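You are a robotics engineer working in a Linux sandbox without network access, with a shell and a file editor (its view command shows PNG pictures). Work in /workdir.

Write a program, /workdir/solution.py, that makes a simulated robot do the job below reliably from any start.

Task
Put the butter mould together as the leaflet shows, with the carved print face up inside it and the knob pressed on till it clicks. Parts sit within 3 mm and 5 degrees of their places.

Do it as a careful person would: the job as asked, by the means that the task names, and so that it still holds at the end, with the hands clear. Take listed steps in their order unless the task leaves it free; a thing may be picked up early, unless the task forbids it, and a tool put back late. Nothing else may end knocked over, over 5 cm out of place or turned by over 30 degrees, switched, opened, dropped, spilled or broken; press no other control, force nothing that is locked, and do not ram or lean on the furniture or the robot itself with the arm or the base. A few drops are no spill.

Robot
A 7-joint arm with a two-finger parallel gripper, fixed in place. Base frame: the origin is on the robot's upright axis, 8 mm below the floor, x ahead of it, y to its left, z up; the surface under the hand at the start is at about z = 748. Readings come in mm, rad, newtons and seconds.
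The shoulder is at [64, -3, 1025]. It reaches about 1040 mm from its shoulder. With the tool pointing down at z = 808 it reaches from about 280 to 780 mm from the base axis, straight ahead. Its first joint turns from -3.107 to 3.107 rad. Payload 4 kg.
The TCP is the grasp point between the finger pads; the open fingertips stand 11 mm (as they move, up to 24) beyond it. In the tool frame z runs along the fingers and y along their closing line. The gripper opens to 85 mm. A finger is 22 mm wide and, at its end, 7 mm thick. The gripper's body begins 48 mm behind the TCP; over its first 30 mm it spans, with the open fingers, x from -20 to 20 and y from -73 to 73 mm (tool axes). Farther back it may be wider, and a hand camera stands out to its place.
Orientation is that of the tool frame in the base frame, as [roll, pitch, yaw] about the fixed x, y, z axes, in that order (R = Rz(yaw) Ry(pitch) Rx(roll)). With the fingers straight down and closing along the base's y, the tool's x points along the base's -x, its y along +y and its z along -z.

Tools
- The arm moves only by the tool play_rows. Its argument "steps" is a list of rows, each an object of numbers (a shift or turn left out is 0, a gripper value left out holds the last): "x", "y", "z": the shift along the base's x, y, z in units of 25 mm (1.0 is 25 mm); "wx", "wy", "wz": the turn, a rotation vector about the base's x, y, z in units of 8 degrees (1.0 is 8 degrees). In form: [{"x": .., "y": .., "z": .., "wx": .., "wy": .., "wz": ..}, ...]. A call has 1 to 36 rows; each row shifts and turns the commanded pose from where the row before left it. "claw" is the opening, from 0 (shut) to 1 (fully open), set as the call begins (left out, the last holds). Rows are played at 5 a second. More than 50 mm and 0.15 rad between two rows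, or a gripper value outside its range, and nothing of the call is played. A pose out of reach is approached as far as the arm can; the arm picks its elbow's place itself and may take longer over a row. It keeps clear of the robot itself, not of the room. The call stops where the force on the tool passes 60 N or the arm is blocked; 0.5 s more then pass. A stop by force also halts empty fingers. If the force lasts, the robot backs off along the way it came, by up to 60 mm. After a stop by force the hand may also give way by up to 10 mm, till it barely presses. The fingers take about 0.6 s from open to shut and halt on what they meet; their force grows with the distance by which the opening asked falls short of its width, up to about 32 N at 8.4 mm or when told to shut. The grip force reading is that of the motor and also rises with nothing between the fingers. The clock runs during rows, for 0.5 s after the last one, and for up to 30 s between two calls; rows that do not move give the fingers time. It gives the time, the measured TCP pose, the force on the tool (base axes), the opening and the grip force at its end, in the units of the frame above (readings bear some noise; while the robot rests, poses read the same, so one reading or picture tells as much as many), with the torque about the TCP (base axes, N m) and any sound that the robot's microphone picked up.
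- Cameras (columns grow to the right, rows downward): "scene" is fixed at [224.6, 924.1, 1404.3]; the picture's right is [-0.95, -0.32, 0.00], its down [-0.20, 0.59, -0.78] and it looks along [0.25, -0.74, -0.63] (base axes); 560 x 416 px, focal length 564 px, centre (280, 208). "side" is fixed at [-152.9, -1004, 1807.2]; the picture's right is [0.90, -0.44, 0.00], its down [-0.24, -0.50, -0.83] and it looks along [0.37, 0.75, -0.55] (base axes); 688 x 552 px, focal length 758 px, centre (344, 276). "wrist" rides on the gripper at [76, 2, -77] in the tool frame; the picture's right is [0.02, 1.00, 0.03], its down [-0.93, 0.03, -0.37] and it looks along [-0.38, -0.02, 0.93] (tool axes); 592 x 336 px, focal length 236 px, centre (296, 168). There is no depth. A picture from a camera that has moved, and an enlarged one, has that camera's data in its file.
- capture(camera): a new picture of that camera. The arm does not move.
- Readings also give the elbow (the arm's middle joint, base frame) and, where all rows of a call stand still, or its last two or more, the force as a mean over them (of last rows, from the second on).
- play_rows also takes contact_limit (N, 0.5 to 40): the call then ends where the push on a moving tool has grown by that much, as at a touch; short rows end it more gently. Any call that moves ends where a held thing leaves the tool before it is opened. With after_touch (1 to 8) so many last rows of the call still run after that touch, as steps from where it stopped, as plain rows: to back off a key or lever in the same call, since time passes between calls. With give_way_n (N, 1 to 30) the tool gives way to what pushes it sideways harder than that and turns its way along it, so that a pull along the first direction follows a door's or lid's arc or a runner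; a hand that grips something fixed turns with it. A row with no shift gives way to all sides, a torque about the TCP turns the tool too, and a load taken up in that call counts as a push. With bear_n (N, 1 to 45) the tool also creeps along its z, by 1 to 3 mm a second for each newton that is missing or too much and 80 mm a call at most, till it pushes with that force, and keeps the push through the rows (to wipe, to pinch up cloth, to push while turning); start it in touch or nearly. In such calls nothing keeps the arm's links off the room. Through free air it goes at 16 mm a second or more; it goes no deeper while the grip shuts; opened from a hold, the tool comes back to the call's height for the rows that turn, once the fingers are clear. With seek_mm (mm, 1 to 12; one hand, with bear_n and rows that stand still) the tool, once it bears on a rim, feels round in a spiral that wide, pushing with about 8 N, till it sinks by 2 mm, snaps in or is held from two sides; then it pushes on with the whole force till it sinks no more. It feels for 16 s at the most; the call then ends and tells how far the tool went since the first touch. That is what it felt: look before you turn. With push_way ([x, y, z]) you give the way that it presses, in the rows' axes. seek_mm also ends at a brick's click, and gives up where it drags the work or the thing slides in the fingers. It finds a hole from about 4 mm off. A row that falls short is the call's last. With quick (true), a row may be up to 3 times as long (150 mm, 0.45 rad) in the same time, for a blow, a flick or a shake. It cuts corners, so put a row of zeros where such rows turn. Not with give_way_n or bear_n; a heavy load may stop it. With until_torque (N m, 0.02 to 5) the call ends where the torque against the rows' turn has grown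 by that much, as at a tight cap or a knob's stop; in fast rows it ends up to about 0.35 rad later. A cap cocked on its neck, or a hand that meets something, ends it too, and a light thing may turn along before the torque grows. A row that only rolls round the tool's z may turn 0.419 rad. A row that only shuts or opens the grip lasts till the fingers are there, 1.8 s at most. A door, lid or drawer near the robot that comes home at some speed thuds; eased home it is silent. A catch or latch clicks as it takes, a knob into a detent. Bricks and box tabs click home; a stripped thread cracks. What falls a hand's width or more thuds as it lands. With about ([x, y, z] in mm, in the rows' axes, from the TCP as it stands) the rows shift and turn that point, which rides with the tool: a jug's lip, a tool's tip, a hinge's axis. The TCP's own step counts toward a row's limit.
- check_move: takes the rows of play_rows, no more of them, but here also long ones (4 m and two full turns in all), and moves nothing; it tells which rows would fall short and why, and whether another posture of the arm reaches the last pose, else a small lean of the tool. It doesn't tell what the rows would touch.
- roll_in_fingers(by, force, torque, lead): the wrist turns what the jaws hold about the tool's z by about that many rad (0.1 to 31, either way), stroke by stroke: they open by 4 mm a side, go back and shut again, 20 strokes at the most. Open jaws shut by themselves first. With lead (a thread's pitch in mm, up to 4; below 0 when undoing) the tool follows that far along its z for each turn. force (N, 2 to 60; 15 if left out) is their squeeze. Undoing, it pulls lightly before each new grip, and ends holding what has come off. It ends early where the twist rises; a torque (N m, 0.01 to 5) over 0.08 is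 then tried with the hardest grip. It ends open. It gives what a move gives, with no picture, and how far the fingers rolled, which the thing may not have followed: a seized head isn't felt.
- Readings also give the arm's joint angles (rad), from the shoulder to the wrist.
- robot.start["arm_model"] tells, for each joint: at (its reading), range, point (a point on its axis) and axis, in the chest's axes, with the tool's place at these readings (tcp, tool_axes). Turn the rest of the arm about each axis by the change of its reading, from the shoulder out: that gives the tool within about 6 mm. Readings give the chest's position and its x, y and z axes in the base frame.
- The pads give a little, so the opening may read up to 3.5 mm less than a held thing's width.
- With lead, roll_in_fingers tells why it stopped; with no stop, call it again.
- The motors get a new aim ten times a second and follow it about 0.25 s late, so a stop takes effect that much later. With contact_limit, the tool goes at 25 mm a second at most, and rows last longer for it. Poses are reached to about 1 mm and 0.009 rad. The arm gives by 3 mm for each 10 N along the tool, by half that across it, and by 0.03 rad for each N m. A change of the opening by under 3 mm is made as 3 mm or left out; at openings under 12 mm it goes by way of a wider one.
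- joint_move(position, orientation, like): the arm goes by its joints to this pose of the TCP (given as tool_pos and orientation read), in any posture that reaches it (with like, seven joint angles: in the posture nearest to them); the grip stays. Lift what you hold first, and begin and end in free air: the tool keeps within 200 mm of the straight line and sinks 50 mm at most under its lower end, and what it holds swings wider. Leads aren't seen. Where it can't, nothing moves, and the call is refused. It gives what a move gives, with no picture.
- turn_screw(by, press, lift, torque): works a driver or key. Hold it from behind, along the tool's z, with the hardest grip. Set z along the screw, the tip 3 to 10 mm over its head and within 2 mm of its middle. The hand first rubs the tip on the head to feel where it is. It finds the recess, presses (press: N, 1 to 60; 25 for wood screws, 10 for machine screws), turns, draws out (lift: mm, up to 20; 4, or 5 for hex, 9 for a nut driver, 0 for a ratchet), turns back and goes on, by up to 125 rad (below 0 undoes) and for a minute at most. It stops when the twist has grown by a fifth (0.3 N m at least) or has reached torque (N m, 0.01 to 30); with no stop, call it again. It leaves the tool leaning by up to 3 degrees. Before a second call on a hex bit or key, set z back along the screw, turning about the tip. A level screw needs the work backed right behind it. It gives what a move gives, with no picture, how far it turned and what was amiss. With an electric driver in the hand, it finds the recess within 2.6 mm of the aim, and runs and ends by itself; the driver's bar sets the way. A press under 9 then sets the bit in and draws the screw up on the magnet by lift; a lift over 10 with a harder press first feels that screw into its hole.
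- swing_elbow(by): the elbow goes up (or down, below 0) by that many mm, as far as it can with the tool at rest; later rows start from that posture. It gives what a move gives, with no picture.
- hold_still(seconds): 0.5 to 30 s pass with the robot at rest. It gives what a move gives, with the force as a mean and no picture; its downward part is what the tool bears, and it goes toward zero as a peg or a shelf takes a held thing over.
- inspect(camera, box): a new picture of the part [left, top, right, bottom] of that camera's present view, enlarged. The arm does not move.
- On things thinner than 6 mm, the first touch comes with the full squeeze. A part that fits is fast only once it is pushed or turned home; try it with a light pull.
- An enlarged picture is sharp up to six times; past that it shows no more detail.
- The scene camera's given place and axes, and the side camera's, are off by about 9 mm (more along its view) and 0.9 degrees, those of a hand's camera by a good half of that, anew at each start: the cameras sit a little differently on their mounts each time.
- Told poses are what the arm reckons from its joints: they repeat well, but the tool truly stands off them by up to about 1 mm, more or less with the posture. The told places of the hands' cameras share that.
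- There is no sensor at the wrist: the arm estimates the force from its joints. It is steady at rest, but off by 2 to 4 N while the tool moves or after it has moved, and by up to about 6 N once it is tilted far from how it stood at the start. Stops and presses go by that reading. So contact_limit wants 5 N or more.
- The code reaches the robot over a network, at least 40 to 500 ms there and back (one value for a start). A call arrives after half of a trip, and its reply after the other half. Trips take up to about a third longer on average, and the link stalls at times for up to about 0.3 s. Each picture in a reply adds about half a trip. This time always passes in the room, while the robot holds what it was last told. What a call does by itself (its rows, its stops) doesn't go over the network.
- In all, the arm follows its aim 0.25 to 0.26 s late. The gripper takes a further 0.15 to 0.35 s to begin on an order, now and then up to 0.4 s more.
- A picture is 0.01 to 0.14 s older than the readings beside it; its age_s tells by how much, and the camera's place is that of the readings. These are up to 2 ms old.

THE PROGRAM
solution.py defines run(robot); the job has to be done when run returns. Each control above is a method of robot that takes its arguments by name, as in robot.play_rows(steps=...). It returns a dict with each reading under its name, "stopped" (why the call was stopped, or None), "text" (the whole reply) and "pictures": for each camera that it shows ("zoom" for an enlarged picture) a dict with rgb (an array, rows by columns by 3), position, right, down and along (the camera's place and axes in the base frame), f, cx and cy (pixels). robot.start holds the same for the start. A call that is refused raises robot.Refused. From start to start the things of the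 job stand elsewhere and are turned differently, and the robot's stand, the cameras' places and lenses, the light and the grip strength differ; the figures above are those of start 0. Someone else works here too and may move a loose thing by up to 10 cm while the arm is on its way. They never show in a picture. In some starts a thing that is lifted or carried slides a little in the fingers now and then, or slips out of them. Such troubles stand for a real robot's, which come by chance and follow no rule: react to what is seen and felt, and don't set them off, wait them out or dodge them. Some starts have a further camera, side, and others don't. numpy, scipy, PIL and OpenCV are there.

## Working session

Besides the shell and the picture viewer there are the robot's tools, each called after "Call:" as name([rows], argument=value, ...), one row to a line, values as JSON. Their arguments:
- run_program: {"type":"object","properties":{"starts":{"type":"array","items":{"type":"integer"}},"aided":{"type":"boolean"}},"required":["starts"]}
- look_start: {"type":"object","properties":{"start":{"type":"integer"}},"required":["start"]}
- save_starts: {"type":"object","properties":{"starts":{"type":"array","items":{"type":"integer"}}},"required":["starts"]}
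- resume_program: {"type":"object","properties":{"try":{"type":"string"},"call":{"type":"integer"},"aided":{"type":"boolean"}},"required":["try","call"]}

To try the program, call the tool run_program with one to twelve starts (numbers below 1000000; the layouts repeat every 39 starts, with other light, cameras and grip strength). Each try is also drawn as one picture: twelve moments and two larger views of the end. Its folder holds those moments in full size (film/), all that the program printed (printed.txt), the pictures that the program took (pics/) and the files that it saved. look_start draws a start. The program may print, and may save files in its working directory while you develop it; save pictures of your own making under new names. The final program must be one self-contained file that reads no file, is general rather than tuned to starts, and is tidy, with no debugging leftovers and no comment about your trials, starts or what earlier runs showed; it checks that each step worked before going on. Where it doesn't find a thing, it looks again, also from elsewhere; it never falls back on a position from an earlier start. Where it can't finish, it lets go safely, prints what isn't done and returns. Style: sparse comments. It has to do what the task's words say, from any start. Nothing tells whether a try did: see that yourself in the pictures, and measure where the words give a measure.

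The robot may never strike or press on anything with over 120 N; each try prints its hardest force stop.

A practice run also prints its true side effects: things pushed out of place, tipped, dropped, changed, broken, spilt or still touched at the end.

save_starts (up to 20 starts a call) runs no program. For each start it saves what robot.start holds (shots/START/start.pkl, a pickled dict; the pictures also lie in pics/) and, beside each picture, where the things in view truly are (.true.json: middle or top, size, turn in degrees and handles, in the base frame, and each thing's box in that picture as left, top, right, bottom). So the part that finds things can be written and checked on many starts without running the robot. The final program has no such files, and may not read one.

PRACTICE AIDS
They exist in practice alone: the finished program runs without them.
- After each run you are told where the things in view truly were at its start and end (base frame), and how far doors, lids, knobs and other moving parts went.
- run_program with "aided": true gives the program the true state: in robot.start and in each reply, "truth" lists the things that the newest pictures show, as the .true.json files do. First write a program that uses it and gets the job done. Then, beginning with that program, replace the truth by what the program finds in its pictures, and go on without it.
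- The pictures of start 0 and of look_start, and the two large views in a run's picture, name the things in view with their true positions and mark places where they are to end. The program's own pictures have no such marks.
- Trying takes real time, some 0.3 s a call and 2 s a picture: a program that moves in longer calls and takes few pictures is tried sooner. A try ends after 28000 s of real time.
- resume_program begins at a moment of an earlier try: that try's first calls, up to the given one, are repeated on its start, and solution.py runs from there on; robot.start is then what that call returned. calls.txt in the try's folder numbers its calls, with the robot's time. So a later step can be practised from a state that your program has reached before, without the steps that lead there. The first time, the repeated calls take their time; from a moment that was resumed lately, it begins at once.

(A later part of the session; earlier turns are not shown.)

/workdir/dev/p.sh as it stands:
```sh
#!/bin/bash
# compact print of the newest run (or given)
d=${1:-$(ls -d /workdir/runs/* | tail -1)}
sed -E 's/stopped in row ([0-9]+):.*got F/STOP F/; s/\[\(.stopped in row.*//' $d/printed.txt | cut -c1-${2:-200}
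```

Call:
run_program(starts=[4], aided=true)

```text
start 4: the program ran to its end; ended at 356 s after 219 calls; force stops 0; side effects: none; picture: runs/012_start4/film.png
truly, at the start (base frame, mm): mould base middle [487.0, 158.0, 763.0], turned -85.0 degrees; carved print middle [667.0, 250.0, 749.0], turned -124.0 degrees; side board middle [479.0, 472.0, 785.0], turned 87.0 degrees; end board middle [424.0, 475.0, 780.0], turned -91.0 degrees; dark yoke middle [674.0, 428.0, 765.0], turned -107.0 degrees; side board middle [502.0, -122.0, 785.0], turned -87.0 degrees; end board middle [447.0, -125.0, 780.0], turned 93.0 degrees; dark yoke middle [626.0, -150.0, 765.0], turned -30.0 degrees; butter plunger middle [681.0, 39.0, 785.0], turned -59.0 degrees; plunger knob middle [350.0, 166.0, 757.0], turned -104.0 degrees; draining block middle [447.0, -125.0, 752.0], turned -87.0 degrees
truly, at the end (base frame, mm): mould base middle [484.0, 158.0, 763.0], turned -85.0 degrees; carved print middle [484.0, 159.0, 785.0], turned -86.0 degrees; side board middle [446.0, 156.0, 803.0], turned -85.0 degrees; end board middle [472.0, 323.0, 747.0], turned -173.0 degrees; dark yoke middle [674.0, 428.0, 765.0], turned -107.0 degrees; side board middle [520.0, 161.0, 802.0], turned 95.0 degrees; end board middle [485.0, 56.0, 806.0], turned -143.0 degrees; dark yoke middle [626.0, -150.0, 765.0], turned -30.0 degrees; butter plunger middle [478.0, 201.0, 837.0], turned 95.0 degrees; plunger knob middle [370.0, 76.0, 757.0], turned -104.0 degrees; draining block middle [447.0, -125.0, 752.0], turned -87.0 degrees; draining block middle [424.0, 475.0, 752.0], turned -93.0 degrees; leaflet middle [848.0, 237.0, 874.0], turned -87.0 degrees
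.   ] 0.09751136600971222
#197 down 323.1 [-2.181 -0.287 -0.098 -0.001  0.011 -0.001] None F [-1.7, -0.2, 1.3] [0.13, -0.27, -0.01] op 62.0 0.0 []
#198 shut 325.3 [-1.681 -0.087  0.202 -0.001  0.011 -0.001] None F [-1.8, 0.2, 1.6] [0.07, -0.19, -0.05] op 0.0 18.1 [('mean force', [-1.78, 0.03, 1.66])]
#199 inhand [ 0.677  0.219  0.843  0.    -0.01   0.   ] 0.08620689655172414
#201 inhand [ 0.758 -0.049  0.488 -0.    -0.008  0.   ] 0.08223386335632075
#203 inhand [ 0.907  0.347  0.261  0.001 -0.004  0.   ] 0.17948698077415084
mould [ 0.  0.  0. -0.  0. -0.] 0.0
settled [ 1.31  -1.796  1.613  0.003 -0.001 -0.001]
#210 in 340.9 [ 0.896 -0.59  30.701  0.008  0.004 -0.003] stopped in row 3: the force on the tool changed by as much as was asked; the commanded pose now lies on the row's line, as far along as the tool got F [-0.3, -0.6, 1.8] [0.11, -0.18, 0.03] op 0.0 18.5 [('stopped in row 3', "the force on the tool changed by as much as was asked; the commanded pose now lies on the row's line, as far along as the tool got")]
#212 in 343.9 [ 5.496 -0.99  28.401  0.014 -0.003 -0.008] stopped in row 4: the force on the tool changed by as much as was asked; the commanded pose now lies on the row's line, as far along as the tool got F [-0.4, -1.5, 2.0] [0.23, -0.26, 0.03] op 0.0 18.0 [('stopped in row 4', "the force on the tool changed by as much as was asked; the commanded pose now lies on the row's line, as far along as the tool got")]
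#214 in 346.8 [ 9.796 -0.09  26.501  0.022 -0.009 -0.011] stopped in row 4: the force on the tool changed by as much as was asked; the commanded pose now lies on the row's line, as far along as the tool got F [-2.1, -1.2, 3.2] [0.16, -0.34, -0.09] op 0.0 17.6 [('stopped in row 4', "the force on the tool changed by as much as was asked; the commanded pose now lies on the row's line, as far along as the tool got")]
#216 press 350.8 [15.996  0.61  21.401  0.056 -0.021 -0.011] None F [-2.0, -6.9, 39.5] [1.07, 0.37, 0.08] op 0.0 18.3 [('mean force', [-0.88, -5.66, 30.74])]
1]
wrist_force: [-2.0, -6.9, 39.5]
mean force: [-0.88, -5.66, 30.74]
wrist_torque: [1.07, 0.37, 0.08]
opening: 0.0
grip_force: 18.3
joint angles: [0.236, 0.592, -0.106, 1.756, 0.005, 0.757, -0.255]
elbow: [289.0, 49.1, 1374.9]
joints allow a turn about the tool's z of: [3.665, -4.363]
chest position: [-0.6, -0.5, 1024.7]
chest axes: [[1.0, 0.0, 0.0007], [0.0, 1.0, 0.0004], [-0.0007, -0.0004, 1.0]]
placed knob [ -0.011  -0.008 -90.625   0.      0.     -0.   ] 0.0
cpu 2 s
```

```bash
cd /workdir; dev/p.sh "" 150 | grep -v -E 'down|shut' | head -62
```

```text
cal [ -5.005   1.508 -10.157   0.002   0.002   0.003] [-0.282  0.466  0.304  0.     0.    -0.002] 0.8964251636988185
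look print [-0.386 -0.24  -0.982 -0.     0.    -0.006] 0.943115601931558
#18 inhand [-0.446 -1.459 -0.212 -0.001 -0.003 -0.   ] 0.9112903225806451
#20 inhand [-3.087  0.579  3.094 -0.    -0.041 -0.008] 0.5703125
#22 inhand [-0.321 -1.075 -0.355 -0.003 -0.014 -0.004] 0.8261491925067351
mould [ 0.21  -0.219 -0.292  0.    -0.     0.001] 0.9380952380952381
settled [-0.172 -0.222  0.149  0.001 -0.001 -0.003]
#28 in 60.0 [ 0.303 -0.438 -0.751 -0.002 -0.003 -0.005] None F [-1.6, 0.4, 6.5] [0.02, -0.1, 0.06] op 57.6 24.7 []
placed print [-0.055 -0.306 -1.262  0.001 -0.002 -0.009] 0.9309838796256017
look side board [-0.049  0.089 -0.191  0.001  0.    -0.001] 0.8577735691354545
#37 inhand [-0.008 -0.495 -0.419 -0.004  0.    -0.   ] 0.8649863680300811
#39 inhand [-0.749 -0.614 -0.731 -0.004 -0.006 -0.001] 0.8357947509151089
#42 inhand [-0.748 -0.144 -0.287 -0.004 -0.007 -0.003] 0.8484646474411307
mould [-0.379 -0.068  0.375  0.     0.    -0.001] 0.9586065405759578
settled [ 0.331  0.085 -0.005  0.     0.001 -0.001]
#47 in 93.0 [ 0.497  0.255  1.594  0.001  0.001 -0.001] STOP F [-1.5, -0.9, 0.6] [0.15, -0.15, 0.06] op 12.0 24.9 
#49 in 95.7 [0.497 0.255 1.594 0.001 0.001 0.001] STOP F [-1.4, -1.0, 0.5] [0.16, -0.17, 0.05] op 12.0 24.9 
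#51 in 98.5 [ 0.497  0.255  1.594  0.001  0.001 -0.001] STOP F [-1.3, -1.0, 0.9] [0.34, -0.1, 0.05] op 12.0 24.9 
placed side board [-0.19  -0.203  2.248 -0.007 -0.     0.   ] 0.8664075430008136
look side board [ 0.205  0.215  0.258 -0.    -0.     0.001] 0.8725106835474495
#61 inhand [-0.754  0.2   -0.42   0.004 -0.007 -0.   ] 0.8609274981044549
#63 inhand [-0.064  0.397  0.055  0.001 -0.01   0.001] 0.8503888792543625
#65 inhand [0.651 0.009 0.438 0.001 0.003 0.002] 0.8535146610367986
mould [ 0.494  0.317 -0.264  0.    -0.001  0.001] 0.9492351344763077
settled [-0.296 -0.156 -0.229  0.001  0.002 -0.003]
#70 in 130.5 [ 0.418 -0.19   1.589  0.001  0.002 -0.003] None F [-4.1, -0.4, 10.5] [-0.11, -0.04, -0.04] op 12.0 25.3 []
#72 in 133.1 [ 0.418 -0.19   1.589  0.001  0.002 -0.002] None F [-4.0, -0.3, 10.4] [-0.14, -0.05, -0.02] op 12.0 24.9 []
#74 in 135.7 [ 0.418 -0.19   1.589  0.001  0.002 -0.002] None F [-3.8, -0.5, 10.2] [-0.12, -0.06, -0.03] op 12.0 24.7 []
placed side board [-0.466 -0.316  0.607  0.002 -0.007 -0.002] 0.1347737793368356
look end board [ 0.004 -0.303  0.119 -0.    -0.    -0.006] 0.8313583690364589
#84 inhand [ 1.076 -0.108  0.123 -0.004  0.012  0.001] 0.7724963679015945
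#86 inhand [-0.223 -0.287  0.725 -0.002  0.    -0.001] 0.8347492461698287
#88 inhand [-0.512 -0.852 -0.407 -0.003  0.012 -0.   ] 0.7579580822997588
mould [-0.253 -0.378  0.021 -0.    -0.    -0.001] 0.0
settled [-0.287  0.922  1.447  0.008 -0.003  0.002]
#95 in 166.1 [ 0.809  0.442 65.368  0.008 -0.008  0.001] STOP F [-2.1, -1.4, 2.2] [0.23, -0.27, -0.02] op 12.0 25.0 
#97 in 168.9 [ 2.009  0.742 65.268  0.008 -0.01   0.002] STOP F [-1.6, -1.1, 2.4] [0.2, -0.34, -0.05] op 12.0 24.9 
#99 in 171.8 [ 1.709  0.542 65.168  0.008 -0.01   0.002] STOP F [-0.9, -0.4, 2.5] [0.08, -0.16, -0.11] op 12.0 24.6 
placed end board [ 7.483  0.077 -4.634  0.     0.    -0.   ] 0.0
look end board [ 0.581  0.621  0.201 -0.     0.001 -0.002] 0.847125402477515
#109 inhand [0.16  1.005 0.451 0.005 0.001 0.002] 0.734630192555433
#111 inhand [-0.821  1.097  0.634  0.003 -0.004  0.002] 0.8037192405616169
#113 inhand [ 0.756  0.735 -0.26   0.004  0.011  0.001] 0.7951009451171464
mould [ 0.  0.  0.  0. -0.  0.] 0.0
settled [ 0.25  -0.789  1.452 -0.004 -0.002 -0.001]
#120 in 203.2 [ 0.073  0.511 65.613 -0.002 -0.003 -0.001] STOP F [-0.5, -0.2, 1.6] [0.15, -0.04, -0.06] op 12.0 25.5 
#122 in 206.0 [-0.827  2.011 65.513  0.001 -0.001 -0.002] STOP F [-0.3, 0.3, 1.7] [0.13, -0.12, -0.06] op 12.0 25.2 
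#124 in 208.8 [-0.127  1.611 62.813  0.001 -0.001 -0.002] STOP F [-0.5, 1.4, 1.3] [-0.21, -0.11, -0.03] op 12.0 24.7 
placed end board [-7.485 -0.079 -4.637  0.     0.    -0.   ] 0.0
look yoke [-0.275  1.131 -0.247 -0.     0.     0.006] 0.8434572156566263
#134 inhand [-0.709  0.122  1.366 -0.003  0.019 -0.   ] 0.8638080303733987
#136 inhand [ 0.053  0.097  0.001 -0.004  0.014  0.002] 0.617385043919366
#138 inhand [ 0.171  0.173  0.152 -0.001 -0.004  0.   ] 0.20428822399267085
mould [ 0.  0.  0.  0. -0.  0.] 0.0
settled [-1.564 -0.146  8.932 -0.01  -0.007  0.001]
#145 in 243.0 [-1.782  1.012 -0.216 -0.003 -0.001  0.001] None F [-0.5, -0.8, 0.6] [0.2, -0.01, 0.04] op 0.0 19.9 []
placed yoke [ 9.936  0.102 -7.852  0.     0.    -0.   ] 0.0
look yoke [ 0.436  0.654  0.021  0.     0.    -0.004] 0.7689939579437162
#154 inhand [-0.246 -0.12   1.578  0.001 -0.006 -0.001] 0.7052338028354205
#156 inhand [0.15  0.797 0.623 0.004 0.011 0.002] 0.4049534551322895
#158 inhand [-0.294 -0.195 -0.113 -0.001  0.003 -0.001] 0.1825680116781884
mould [ 0.  0.  0. -0. -0.  0.] 0.0
```

```bash
cd /workdir && ls -la . src dev runs && cat src/a_geom.py src/b_parts.py
```

```text
.:
total 64
drwxr-xr-x  8 agent agent  4096 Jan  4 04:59 .
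drwxr-xr-x 22 root  root   4096 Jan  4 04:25 ..
drwxr-xr-x  2 agent agent  4096 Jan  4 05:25 dev
drwxr-xr-x  2 agent agent  4096 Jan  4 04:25 pics
drwxr-xr-x 12 agent agent  4096 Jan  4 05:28 runs
drwxr-xr-x 61 agent agent  4096 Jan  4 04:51 shots
-rw-r--r--  1 agent agent 31553 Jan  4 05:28 solution.py
drwxr-xr-x  2 agent agent  4096 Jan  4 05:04 src
drwxr-xr-x  3 agent agent  4096 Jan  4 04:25 start0

dev:
total 64
drwxr-xr-x 2 agent agent 4096 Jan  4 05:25 .
drwxr-xr-x 8 agent agent 4096 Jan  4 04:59 ..
-rw-r--r-- 1 agent agent 2196 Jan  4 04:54 base0.py
-rwxr-xr-x 1 agent agent  127 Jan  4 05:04 build.sh
-rw-r--r-- 1 agent agent  725 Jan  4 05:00 draw.py
-rw-r--r-- 1 agent agent  804 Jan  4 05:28 exp.py
-rw-r--r-- 1 agent agent 1051 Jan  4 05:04 exp_collect.py
-rw-r--r-- 1 agent agent 4892 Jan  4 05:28 expbase.py
-rw-r--r-- 1 agent agent  460 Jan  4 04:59 load.py
-rw-r--r-- 1 agent agent 2085 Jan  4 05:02 measure1.py
-rw-r--r-- 1 agent agent  745 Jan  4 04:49 mont.py
-rwxr-xr-x 1 agent agent  213 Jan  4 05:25 p.sh
-rw-r--r-- 1 agent agent 3425 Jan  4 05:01 shapefit.py
-rw-r--r-- 1 agent agent  397 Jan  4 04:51 truth.py
-rw-r--r-- 1 agent agent 2279 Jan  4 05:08 wrap.py

runs:
total 48
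drwxr-xr-x 12 agent agent 4096 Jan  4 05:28 .
drwxr-xr-x  8 agent agent 4096 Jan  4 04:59 ..
drwxr-xr-x  3 agent agent 4096 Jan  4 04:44 002_start1
drwxr-xr-x  4 agent agent 4096 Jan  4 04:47 004_start1
drwxr-xr-x  4 agent agent 4096 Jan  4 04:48 005_start1
drwxr-xr-x  4 agent agent 4096 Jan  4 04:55 007_start1
drwxr-xr-x  4 agent agent 4096 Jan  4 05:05 008_start0
drwxr-xr-x  4 agent agent 4096 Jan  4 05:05 008_start17
drwxr-xr-x  4 agent agent 4096 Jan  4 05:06 009_start2
drwxr-xr-x  4 agent agent 4096 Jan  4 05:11 010_start4
drwxr-xr-x  4 agent agent 4096 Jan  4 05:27 011_start4
drwxr-xr-x  4 agent agent 4096 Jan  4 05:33 012_start4

src:
total 36
drwxr-xr-x 2 agent agent 4096 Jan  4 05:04 .
drwxr-xr-x 8 agent agent 4096 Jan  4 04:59 ..
-rw-r--r-- 1 agent agent 6916 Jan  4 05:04 a_geom.py
-rw-r--r-- 1 agent agent 1589 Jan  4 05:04 b_parts.py
-rw-r--r-- 1 agent agent 7769 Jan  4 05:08 c_fit.py
-rw-r--r-- 1 agent agent 7304 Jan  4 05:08 e_arm.py
"""Assemble the butter mould: print, side boards, end boards, yokes, plunger, knob.

Parts are found by fitting their edge models to pictures of the hand camera, which is first
calibrated on the mould base. Lengths are in mm, poses are 4x4 matrices in the base frame.
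"""
import functools
import itertools

import cv2
import numpy as np
from scipy.spatial import ConvexHull
from scipy.spatial.transform import Rotation

X, Y, Z = np.eye(3)
DEG = np.pi / 180


# ---------------------------------------------------------------- geometry

def pose(at=(0, 0, 0), turn=(0, 0, 0)):
    T = np.eye(4)
    T[:3, :3] = Rotation.from_rotvec(np.array(turn, float)).as_matrix()
    T[:3, 3] = at
    return T


def spin(axis, angle):
    return pose(turn=axis * angle)


def inv(T):
    out = np.eye(4)
    out[:3, :3] = T[:3, :3].T
    out[:3, 3] = -T[:3, :3].T @ T[:3, 3]
    return out


def apply(T, points):
    return np.asarray(points) @ T[:3, :3].T + T[:3, 3]


def shifted(T, by):
    return pose(by) @ T


def moved(T, step):
    """T shifted by step[:3] and turned about its own origin by the rotation vector step[3:]."""
    return pose(T[:3, 3] + step[:3], step[3:]) @ pose(-T[:3, 3]) @ T


def offset(A, B):
    return np.r_[B[:3, 3] - A[:3, 3], Rotation.from_matrix(B[:3, :3] @ A[:3, :3].T).as_rotvec()]


def gap(A, B):
    d = offset(A, B)
    return norm(d[:3]), norm(d[3:])


def heading(T):
    return np.arctan2(T[1, 0], T[0, 0])


def wrap(angle):
    return (angle + np.pi) % (2 * np.pi) - np.pi


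def norm(v):
    return np.linalg.norm(v, axis=-1)


def unit(v):
    return v / np.maximum(norm(v), 1e-9)[..., None]


def box(xs, ys, zs):
    return np.array(list(itertools.product(xs, ys, zs)), float)


def prism(outline, ys):
    return np.array([(x, y, z) for x, z in outline for y in ys], float)


def mirrored(points):
    return [points, points * (-1, 1, 1)]


def ring(count):
    a = np.arange(count) * 2 * np.pi / count
    return np.c_[np.cos(a), np.sin(a), 0 * a]


def scatter(points, spacing):
    """Points spread over the surface of a convex solid."""
    out = []
    for a, b, c in points[ConvexHull(points).simplices]:
        n = int(max(norm(b - a), norm(c - a), norm(c - b)) / spacing) + 1
        out += [a + (b - a) * i / n + (c - a) * j / n for i in range(n + 1) for j in range(n + 1 - i)]
    out = np.array(out)
    return out[np.unique(np.round(out / spacing * 1.5), axis=0, return_index=True)[1]]


class Shape:
    """A union of convex solids and turned (radius, height) profiles, with samples of its edges."""

    def __init__(self, solids=(), turned=(), lines=(), spacing=3.0):
        self.turned = [(np.array(at, float), np.array(profile, float)) for at, profile in turned]
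        self.solids = list(solids) + [np.vstack([at + r * ring(12) + z * Z for r, z in profile])
                                      for at, profile in self.turned]
        faces = [np.unique(ConvexHull(s).equations.round(5) + 0.0, axis=0) for s in self.solids]
        self.planes = np.vstack(faces)
        self.first = np.cumsum([0] + [len(f) for f in faces[:-1]])
        self.corners = np.vstack(self.solids)
        self.lo, self.hi = self.corners.min(0), self.corners.max(0)
        self.middle = (self.lo + self.hi) / 2
        self.radius = norm(self.corners - self.middle).max()
        samples = [self._along(a, b, spacing) for s, f in zip(solids, faces) for a, b in self._edges(s, f)]
        for at, profile in self.turned:
            for r, z in profile:
                out = ring(max(12, int(2 * np.pi * r / spacing)))
                samples.append(np.c_[at + r * out + z * Z, np.cross(Z, out)])
        samples = np.vstack(samples)
        samples = np.vstack([samples[self._is_crease(samples)]] + [self._along(a, b, spacing) for a, b in lines])
        self.edges = samples[np.sort(np.unique(samples[:, :3].round(1), axis=0, return_index=True)[1])]
        skin = np.vstack([scatter(s, 5.0) for s in self.solids])
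        self.skin = skin[self.distance(skin) > -0.2]

    @staticmethod
    def _edges(points, planes):
        on = np.abs(points @ planes[:, :3].T + planes[:, 3]) < 1e-2
        return [(points[i], points[j]) for i, j in itertools.combinations(range(len(points)), 2)
                if (on[i] & on[j]).sum() >= 2]

    @staticmethod
    def _along(a, b, spacing):
        a, b = np.array(a, float), np.array(b, float)
        n = max(1, int(norm(b - a) / spacing))
        return np.c_[a + np.outer((np.arange(n) + 0.5) / n, b - a), np.tile(unit(b - a), (n, 1))]

    def _is_crease(self, samples):
        t = samples[:, 3:]
        u = unit(np.cross(t, (0.31, 0.57, 0.76)))
        around = ring(24)
        probes = samples[:, None, :3] + 0.5 * (around[:, :1] * u[:, None] + around[:, 1:2] * np.cross(t, u)[:, None])
        inside = (self.distance(probes.reshape(-1, 3)) < 1e-3).reshape(len(t), -1).mean(1)
        return (inside < 0.44) | ((inside > 0.6) & (inside < 0.9))

    def distance(self, points):
        """A lower bound of the distance to the shape; below zero inside it."""
        d = points @ self.planes[:, :3].T + self.planes[:, 3]
        return np.maximum.reduceat(d, self.first, axis=1).min(1)

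    def hides(self, eye, points, grow=-0.15):
        d0 = self.planes[:, :3] @ eye + self.planes[:, 3] - grow
        slope = (points - eye) @ self.planes[:, :3].T
        t = -d0 / np.where(np.abs(slope) < 1e-9, 1e-9, slope)
        enter = np.maximum.reduceat(np.where(slope <= -1e-9, t, 0), self.first, axis=1)
        leave = np.minimum.reduceat(np.where(slope > -1e-9, t, 1), self.first, axis=1)
        return (enter < np.minimum(leave, 1)).any(1)

    def outline(self, eye):
        """Edge samples (point, direction), with the sides of turned pieces as seen from eye."""
        samples = [self.edges]
        for at, profile in self.turned:
            to_eye = (eye - at) * (1, 1, 0)
            for (r0, z0), (r1, z1) in zip(profile, profile[1:]):
                if z1 - z0 > 2.5:
                    cos = (r0 + (r1 - r0) / (z1 - z0) * (eye[2] - at[2] - z0)) / max(norm(to_eye), 1e-6)
                    for side in (-1, 1) if abs(cos) < 0.95 else ():
                        out = cos * unit(to_eye) + side * np.sqrt(1 - cos ** 2) * np.cross(Z, unit(to_eye))
                        samples.append(self._along(at + r0 * out + z0 * Z, at + r1 * out + z1 * Z, 2.0))
        return np.vstack(samples)


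def slotted(length, width, height, floor, slots):
    """The solids of a slab with lengthwise slots (y, length, width), in order of y."""
    xs, zs = (-length / 2, length / 2), (floor, height)
    solids, y0 = [box(xs, (-width / 2, width / 2), (0, floor))], -width / 2
    for y, long, wide in slots:
        solids += [box(xs, (y0, y - wide / 2), zs)]
        solids += mirrored(box((long / 2, length / 2), (y - wide / 2, y + wide / 2), zs))
        y0 = y + wide / 2
    return solids + [box(xs, (y0, width / 2), zs)]


# ---------------------------------------------------------------- the parts

BASE_TOP, SLOT_FLOOR, SLOT_Y = 36.0, 24.0, 36.0
BLOCK_TOP, BLOCK_FLOOR = 22.0, 9.0
GROOVE_X, NOTCH_X, NOTCH_FLOOR = 61.0, 81.0, 62.0
PEG = [(4, 36), (4, 42.5), (2.5, 44)]

SHAPES = {
    "base": Shape(slotted(260, 156, BASE_TOP, SLOT_FLOOR, [(-SLOT_Y, 194.8, 12.7), (SLOT_Y, 194.8, 12.7)]),
                  [((-35, 0, 0), PEG), ((35, 0, 0), PEG)], spacing=4.0),
    "block": Shape(slotted(224, 160, BLOCK_TOP, BLOCK_FLOOR, [(-55, 120, 16), (0, 72, 14), (55, 199, 14)]), spacing=4.0),
    "print": Shape([box((-54, 54), (-29, 29), (0, 16))]),
    "side board": Shape([box((-54.6, 54.6), (-6, 6), (0, 70))]
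                        + mirrored(box((54.6, 67.4), (-6, 2), (0, 70)))
                        + mirrored(box((67.4, 73.5), (-6, 6), (0, 70)))
                        + mirrored(box((73.5, 88.5), (-6, 6), (0, NOTCH_FLOOR)))
                        + mirrored(box((88.5, 97), (-6, 6), (0, 70))), spacing=2.0),
    "end board": Shape([box((-33.5, 33.5), (-6, 6), (0, 60))], spacing=2.0),
    "yoke": Shape([prism([(-56.7, 25), (-56.7, 41), (-50.5, 47), (50.5, 47), (56.7, 41), (56.7, 25)], (-7, 7))]
                  + mirrored(box((42.7, 56.7), (-7, 7), (0, 25))), spacing=2.0),
    "plunger": Shape([box((-54, 54), (-29, 29), (0, 12))],
                     [((0, 0, 0), [(14, 12), (14, 75.5)]), ((0, 0, 0), [(3.9, 75.5), (3.9, 85.4), (2.4, 87)])]),
    "knob": Shape(turned=[((0, 0, 0), [(12, 0), (12, 9)]), ((0, 0, 0), [(18, 9), (21, 13), (21, 25.5), (19, 30)])],
                  spacing=2.0),
}
```

```bash
cd /workdir && cat src/c_fit.py src/e_arm.py
```

```text
# ---------------------------------------------------------------- fitting models to pictures

class Part:
    def __init__(self, kind, T, shape=None):
        self.kind, self.T, self.shape = kind, T, shape or SHAPES[kind]
        self.score = 0.0

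    def at(self, T):
        return Part(self.kind, T, self.shape)

    @property
    def middle(self):
        return apply(self.T, self.shape.middle)

    @property
    def corners(self):
        return apply(self.T, self.shape.corners)

    def distance(self, points):
        return self.shape.distance(apply(inv(self.T), points))

    def hides(self, eye, points, grow=-0.15):
        ray, centre = points - eye, self.middle - eye
        nearest = np.clip(ray @ centre / (ray * ray).sum(1), 0, 1)
        near = norm(ray * nearest[:, None] - centre) < self.shape.radius + 2 * abs(grow)
        hidden = np.zeros(len(points), bool)
        if near.any():
            back = inv(self.T)
            hidden[near] = self.shape.hides(apply(back, eye), apply(back, points[near]), grow)
        return hidden


def camera_pose(picture):
    T = np.eye(4)
    T[:3, :3] = Rotation.from_matrix(np.c_[picture["right"], picture["down"], picture["along"]]).as_matrix()
    T[:3, 3] = picture["position"]
    return T


class View:
    """A picture, the camera's told pose, its correction, and what rode in front of the lens."""

    def __init__(self, picture, fix=None, screens=()):
        self.told, self.fix, self.screens = camera_pose(picture), np.eye(4) if fix is None else fix, list(screens)
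        self.f, self.centre = picture["f"], np.array([picture["cx"], picture["cy"]]) - 0.5
        self.image = cv2.GaussianBlur(np.asarray(picture["rgb"], np.float32), (0, 0), 0.7)
        self.size = np.array(self.image.shape[1::-1])

    @property
    def T(self):
        return self.told @ self.fix

    def project(self, points):
        local = apply(inv(self.T), points)
        return self.centre + self.f * local[:, :2] / np.maximum(local[:, 2:], 1.0), local

    def sees(self, points, others=()):
        uv, local = self.project(points)
        seen = (local[:, 2] > 20) & (uv > 4).all(1) & (uv < self.size - 5).all(1)
        eye = self.T[:3, 3]
        for part, grow in [(p, -0.15) for p in others] + [(p, 2.0) for p in self.screens]:
            if seen.any():
                seen[seen] = ~part.hides(eye, points[seen], grow)
        return seen

    def colours(self, uv):
        uv = np.asarray(uv, np.float32)
        flat = uv.reshape(len(uv), -1, 2)
        return cv2.remap(self.image, flat, None, cv2.INTER_LINEAR,
                         borderMode=cv2.BORDER_REPLICATE).reshape(uv.shape[:-1] + (3,))

    def edge_samples(self, part, others):
        """The part's edge samples that this picture shows, in the part's frame."""
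        samples = part.shape.outline(apply(inv(part.T), self.T[:3, 3]))
        return samples[self.sees(apply(part.T, samples[:, :3]), [part] + others)]

    def match(self, part, samples, reach):
        """For each sample, how far (px) across its edge the picture shows one, and how clearly."""
        points = apply(part.T, samples[:, :3])
        uv, local = self.project(points)
        scale = self.f / local[:, 2]
        along = self.project(points + samples[:, 3:] @ part.T[:3, :3].T)[0] - uv
        foreshortened = norm(along) / scale
        along = unit(along)
        across = along[:, ::-1] * (1, -1)
        span = np.clip(reach * scale, 1.6, 30)
        n = int(span.max()) + 2
        steps = np.arange(-n - 1, n + 2.0)
        strip = self.colours(uv[:, None, None] + steps[:, None, None] * across[:, None, None]
                             + np.array([-2.4, -0.8, 0.8, 2.4])[:, None] * along[:, None, None])
        profile = strip.mean(2)
        level = profile.mean(2)
        slope = norm(profile[:, 2:] - profile[:, :-2]) / (level[:, 2:] + level[:, :-2] + 160)
        ripple = norm(strip[:, 1:-1, 2:].mean(2) - strip[:, 1:-1, :2].mean(2)) / (2 * level[:, 1:-1] + 160)
        before, here, after = slope[:, :-2], slope[:, 1:-1], slope[:, 2:]
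        place = steps[2:-2] + np.clip(0.5 * (after - before) / np.maximum(2 * here - before - after, 1e-6), -0.5, 0.5)
        clear = np.maximum(here - 0.5 * ripple[:, 1:-1] - 0.008, 0)
        clear = clear / (clear + 0.03) * ((here >= before) & (here > after) & (np.abs(place) < span[:, None]))
        best = (clear * np.exp(-(place / span[:, None]) ** 2)).argmax(1)
        rows = np.arange(len(best))
        lever = np.c_[across, -(across * local[:, :2]).sum(1) / local[:, 2]] * scale[:, None]
        return place[rows, best], clear[rows, best] * np.minimum(1, 2 * foreshortened), scale, lever, points, local


def fit(parts, views, others=(), slack=(8, 8, 0.3, 0.003, 0.003, 0.1), axes=np.eye(4),
        reaches=(3, 2, 1.2, 0.7, 0.5), calibrate=False):
    """Move the parts as one body, and on request correct the camera, till their edges meet the pictures'.

    slack is how far the first part may be from its present pose: along the axes and about them.
    """
    scenes = [[q for q in list(parts) + [o for o in others if o not in parts] if q is not p] for p in parts]
    start, fix, drifts = parts[0].T, views[0].fix, [np.eye(4) for _ in views]
    if calibrate:
        slack = np.r_[slack, (8, 8, 8, 0.02, 0.02, 0.02), (0.25, 0.25, 0.25, 0.0006, 0.0006, 0.0006) * len(views)]
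    frame = np.eye(len(slack))
    frame[:3, :3] = frame[3:6, 3:6] = axes[:3, :3]
    prior = frame @ np.diag(np.array(slack, float) ** -2) @ frame.T
    for k, reach in enumerate(reaches):
        if k % 2 == 0:
            shown = [(i, v, p, v.edge_samples(p, scene)) for i, v in enumerate(views) for p, scene in zip(parts, scenes)]
        found = []
        for i, view, part, samples in shown:
            if len(samples):
                miss, clear, scale, lever, points, local = view.match(part, samples, reach)
                J = np.zeros((len(miss), len(slack)))
                push = lever @ view.T[:3, :3].T
                J[:, :6] = np.c_[push, np.cross(points - parts[0].T[:3, 3], push)]
                if calibrate:
                    J[:, 6:12] = J[:, 12 + 6 * i:18 + 6 * i] = -np.c_[lever, np.cross(local, lever)]
                found.append(np.c_[miss, clear / (0.8 ** 2 + (0.5 * scale) ** 2), np.maximum(1.2, reach * scale), J])
        if not found:
            break
        found = np.vstack(found)
        miss, weight, width, J = found[:, 0], found[:, 1], found[:, 2], found[:, 3:]
        now = np.hstack([offset(start, parts[0].T)] + [offset(np.eye(4), T) for T in [fix] + drifts if calibrate])
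        step = np.zeros(len(slack))
        for tight in (1.0, 0.6, 0.4, 0.4):
            w = weight / (1 + ((miss - J @ step) / (tight * width)) ** 2) ** 2
            step = np.linalg.solve(J.T @ (J * w[:, None]) + prior, J.T @ (w * miss) - prior @ now)
        change = moved(parts[0].T, step[:6]) @ inv(parts[0].T)
        for part in parts:
            part.T = change @ part.T
        if calibrate:
            fix = moved(fix, step[6:12])
            drifts = [moved(T, s) for T, s in zip(drifts, step[12:].reshape(-1, 6))]
            for view, drift in zip(views, drifts):
                view.fix = fix @ drift
    for part, scene in zip(parts, scenes):
        part.score = agreement(part, views, scene)
    return fix


def agreement(part, views, others=(), tolerance=0.6):
    """The share of the part's visible edges that the pictures show in place."""
    found, total = 0.0, 8.0
    for view in views:
        samples = view.edge_samples(part, list(others))
        if len(samples):
            _, clear, *_ = view.match(part, samples, tolerance)
            found += np.minimum(1, 3 * clear).sum()
            total += len(samples)
    return found / total


# ---------------------------------------------------------------- the arm

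SHOULDER, WRIST_BACK = np.array([60.0, 0.0, 1025.0]), 309.5
ARM_REACH, ARM_FOLD = 722.0, 270.0
FULL_OPENING = 85.0
DOWN = spin(X, np.pi)


def fingertip(opening):
    """How far the fingertips stand beyond the TCP."""
    return 11 + 0.93 * (np.sqrt(57.15 ** 2 - (opening / 2 - 4.9) ** 2) - 43)


@functools.lru_cache(None)
def hand_shape(opening):
    y, tip = opening / 2, fingertip(opening)
    finger = [np.vstack([box((-11, 11), (y, y + 7), (tip,)), box((-11, 11), (y, y + 14), (tip - 24, tip - 38))]),
              np.vstack([box((-14, 14), (y + 4, y + 19), (tip - 36,)), box((-20, 20), (y + 2, y + 32), (tip - 52,)),
                         box((-20, 20), (8, max(y + 32, 56)), (-85,))])]
    return Shape(finger + [f * (1, -1, 1) for f in finger], spacing=50.0)


WRIST = Shape([box((-31, 31), (-40, 40), (-90, -63)), np.vstack([47 * ring(12) - z * Z for z in (90, 330)])], spacing=50.0)
CAMERA = Shape([box((-24, 24), (-24, 24), (-30, 3))], spacing=50.0)


def stretch(T):
    return norm(apply(T, -WRIST_BACK * Z) - SHOULDER)


def wrist_roll(T):
    """About where the last joint stands at this tool pose with the elbow up."""
    out = apply(T, -WRIST_BACK * Z) - SHOULDER
    return wrap(heading(upright(T)) - np.arctan2(out[1], out[0]))


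def upright(T):
    """T turned the shortest way till its z points straight down."""
    axis = np.cross(T[:3, 2], -Z)
    return moved(T, np.r_[0, 0, 0, unit(axis) * np.arctan2(norm(axis), -T[2, 2])])


def leaned_into_reach(T, about=None):
    """T leaned about a point, as little as keeps the wrist neither too far from the shoulder nor too near."""
    about = T[:3, 3] if about is None else about
    axis = unit(np.cross(about - SHOULDER, Z))
    for _ in range(60):
        if ARM_FOLD + 20 < stretch(T) < ARM_REACH - 10:
            break
        T = pose(about, axis * np.sign(stretch(T) - 500) * DEG) @ pose(-about) @ T
    return T


class Arm:
    def __init__(self, robot):
        self.robot = robot
        self.note(robot.start)
        self.mount = inv(self.T) @ camera_pose(robot.start["pictures"]["wrist"])
        self.focal = robot.start["pictures"]["wrist"]["f"]
        self.frame = np.array(robot.start["pictures"]["wrist"]["rgb"].shape[1::-1])
        self.fix = np.eye(4)
        self.aim = self.T

    def note(self, reply):
        self.reply = reply
        self.T = pose(reply["tool_pos"], Rotation.from_euler("xyz", reply["orientation"]).as_rotvec())
        self.opening = reply["opening"]
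        self.force = np.array(reply["wrist_force"])
        return reply

    @property
    def lens(self):
        return self.mount @ self.fix

    def hand(self, T=None, opening=None):
        T = self.T if T is None else T
        opening = self.opening if opening is None else opening
        return [Part("fingers", T, hand_shape(2 * round(min(opening, 86) / 2))), Part("wrist", T, WRIST),
                Part("camera", T @ self.lens, CAMERA)]

    def play(self, steps, rest=1, **options):
        rows = [dict(zip(("x", "y", "z", "wx", "wy", "wz"), map(float, np.r_[s[:3] / 25, s[3:] / (8 * DEG)])))
                for s in steps] + [{}] * rest
        for i in range(0, len(rows), 36):
            if self.note(self.robot.play_rows(steps=rows[i:i + 36], **options))["stopped"]:
                break
        for step in steps:
            self.aim = moved(self.aim, step)
        if self.reply["stopped"] or gap(self.aim, self.T)[0] > 15:
            self.aim = self.T
        return self.reply

    def follow(self, path, **options):
        return self.play([offset(a, b) for a, b in zip([self.aim] + path, path)], **options)

    def line(self, goal, pace=35.0, start=None):
        start = self.aim if start is None else start
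        d = offset(start, goal)
        n = int(max(norm(d[:3]) / pace, norm(d[3:]) / 0.12)) + 1
        return [moved(start, d * (i + 1) / n) for i in range(n)]

    def go(self, goal, pace=35.0, **options):
        return self.follow(self.line(goal, pace), **options)

    def claw(self, opening, rest=1):
        return self.play([], rest, claw=float(np.clip(opening / FULL_OPENING, 0, 1)))

    def route(self, goal, height):
        """Up to the height, across with the wrist rolling the way its joint allows, and down to the goal."""
        def above(T):
            return shifted(T, max(0.0, height - T[2, 3]) * Z)

        a, b = above(self.aim), above(goal)
        turn = wrap(heading(upright(b)) - heading(upright(a)))
        roll = self.reply["joint angles"][6]
        turn += 2 * np.pi * round((wrist_roll(b) - roll - turn) / (2 * np.pi))
        lean_a, lean_b = offset(upright(a), a)[3:], offset(upright(b), b)[3:]
        shift = b[:3, 3] - a[:3, 3]
        n = int(max(norm(shift) / 35, (abs(turn) + norm(lean_b - lean_a)) / 0.12)) + 1
        across = [moved(moved(upright(a), np.r_[shift * s, 0, 0, turn * s]), np.r_[0, 0, 0, lean_a + (lean_b - lean_a) * s])
                  for s in np.arange(1, n + 1) / n]
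        path = [T if stretch(T) < ARM_REACH else leaned_into_reach(T)
                for T in self.line(a) + across + self.line(goal, start=b)[:-1]] + [goal]
        return [T for p, q in zip([self.aim] + path, path) if max(gap(p, q)) > 1e-6 for T in self.line(q, 40.0, p)]

    def regain_posture(self, T):
        """Go to T by the joints, with the elbow up and the shoulder facing the work."""
        out = apply(T, -WRIST_BACK * Z) - SHOULDER
        like = [np.arctan2(out[1], out[0]), 0.5, 0, 1.4, 0, 1.2, np.clip(wrist_roll(T), -2.9, 2.9)]
        self.note(self.robot.joint_move(position=T[:3, 3].tolist(), like=[float(q) for q in like],
                                        orientation=Rotation.from_matrix(T[:3, :3]).as_euler("xyz").tolist()))
        self.aim = T

    def picture(self, points=None, margin=10.0, screens=()):
        """A view of the hand camera, enlarged round the points if that shows them better."""
        picture = None
        if points is not None:
            local = apply(inv(self.T @ self.lens), points)
            depth = np.maximum(local[:, 2:], 20)
            uv, pad = self.frame / 2 + self.focal * local[:, :2] / depth, self.focal * margin / depth
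            lo, hi = np.clip((uv - pad).min(0), 0, self.frame), np.clip((uv + pad).max(0), 0, self.frame)
            share = max(((hi - lo) / self.frame).max(), 1 / 6)
            if share < 0.9:
                half = share * self.frame / 2
                centre = np.clip((lo + hi) / 2, half, self.frame - half)
                frame = [int(v) for v in np.round(np.r_[centre - half, centre + half])]
                picture = self.robot.inspect(camera="wrist", box=frame)["pictures"]["zoom"]
        picture = picture or self.robot.capture(camera="wrist")["pictures"]["wrist"]
        return View(picture, self.fix, self.hand()[:2] + list(screens))

    def viewpoint(self, target, distance, yaw, lean=(0.0, 0.0), rise=8 * DEG):
        """A tool pose whose camera has the target a little above the middle of its picture."""
        T = spin(Z, yaw) @ pose(turn=(lean[0], -lean[1], 0)) @ DOWN
        ray = apply(T @ self.lens, distance * np.array([0, -np.sin(rise), np.cos(rise)]))
        return leaned_into_reach(shifted(T, target - ray), np.asarray(target, float))
```

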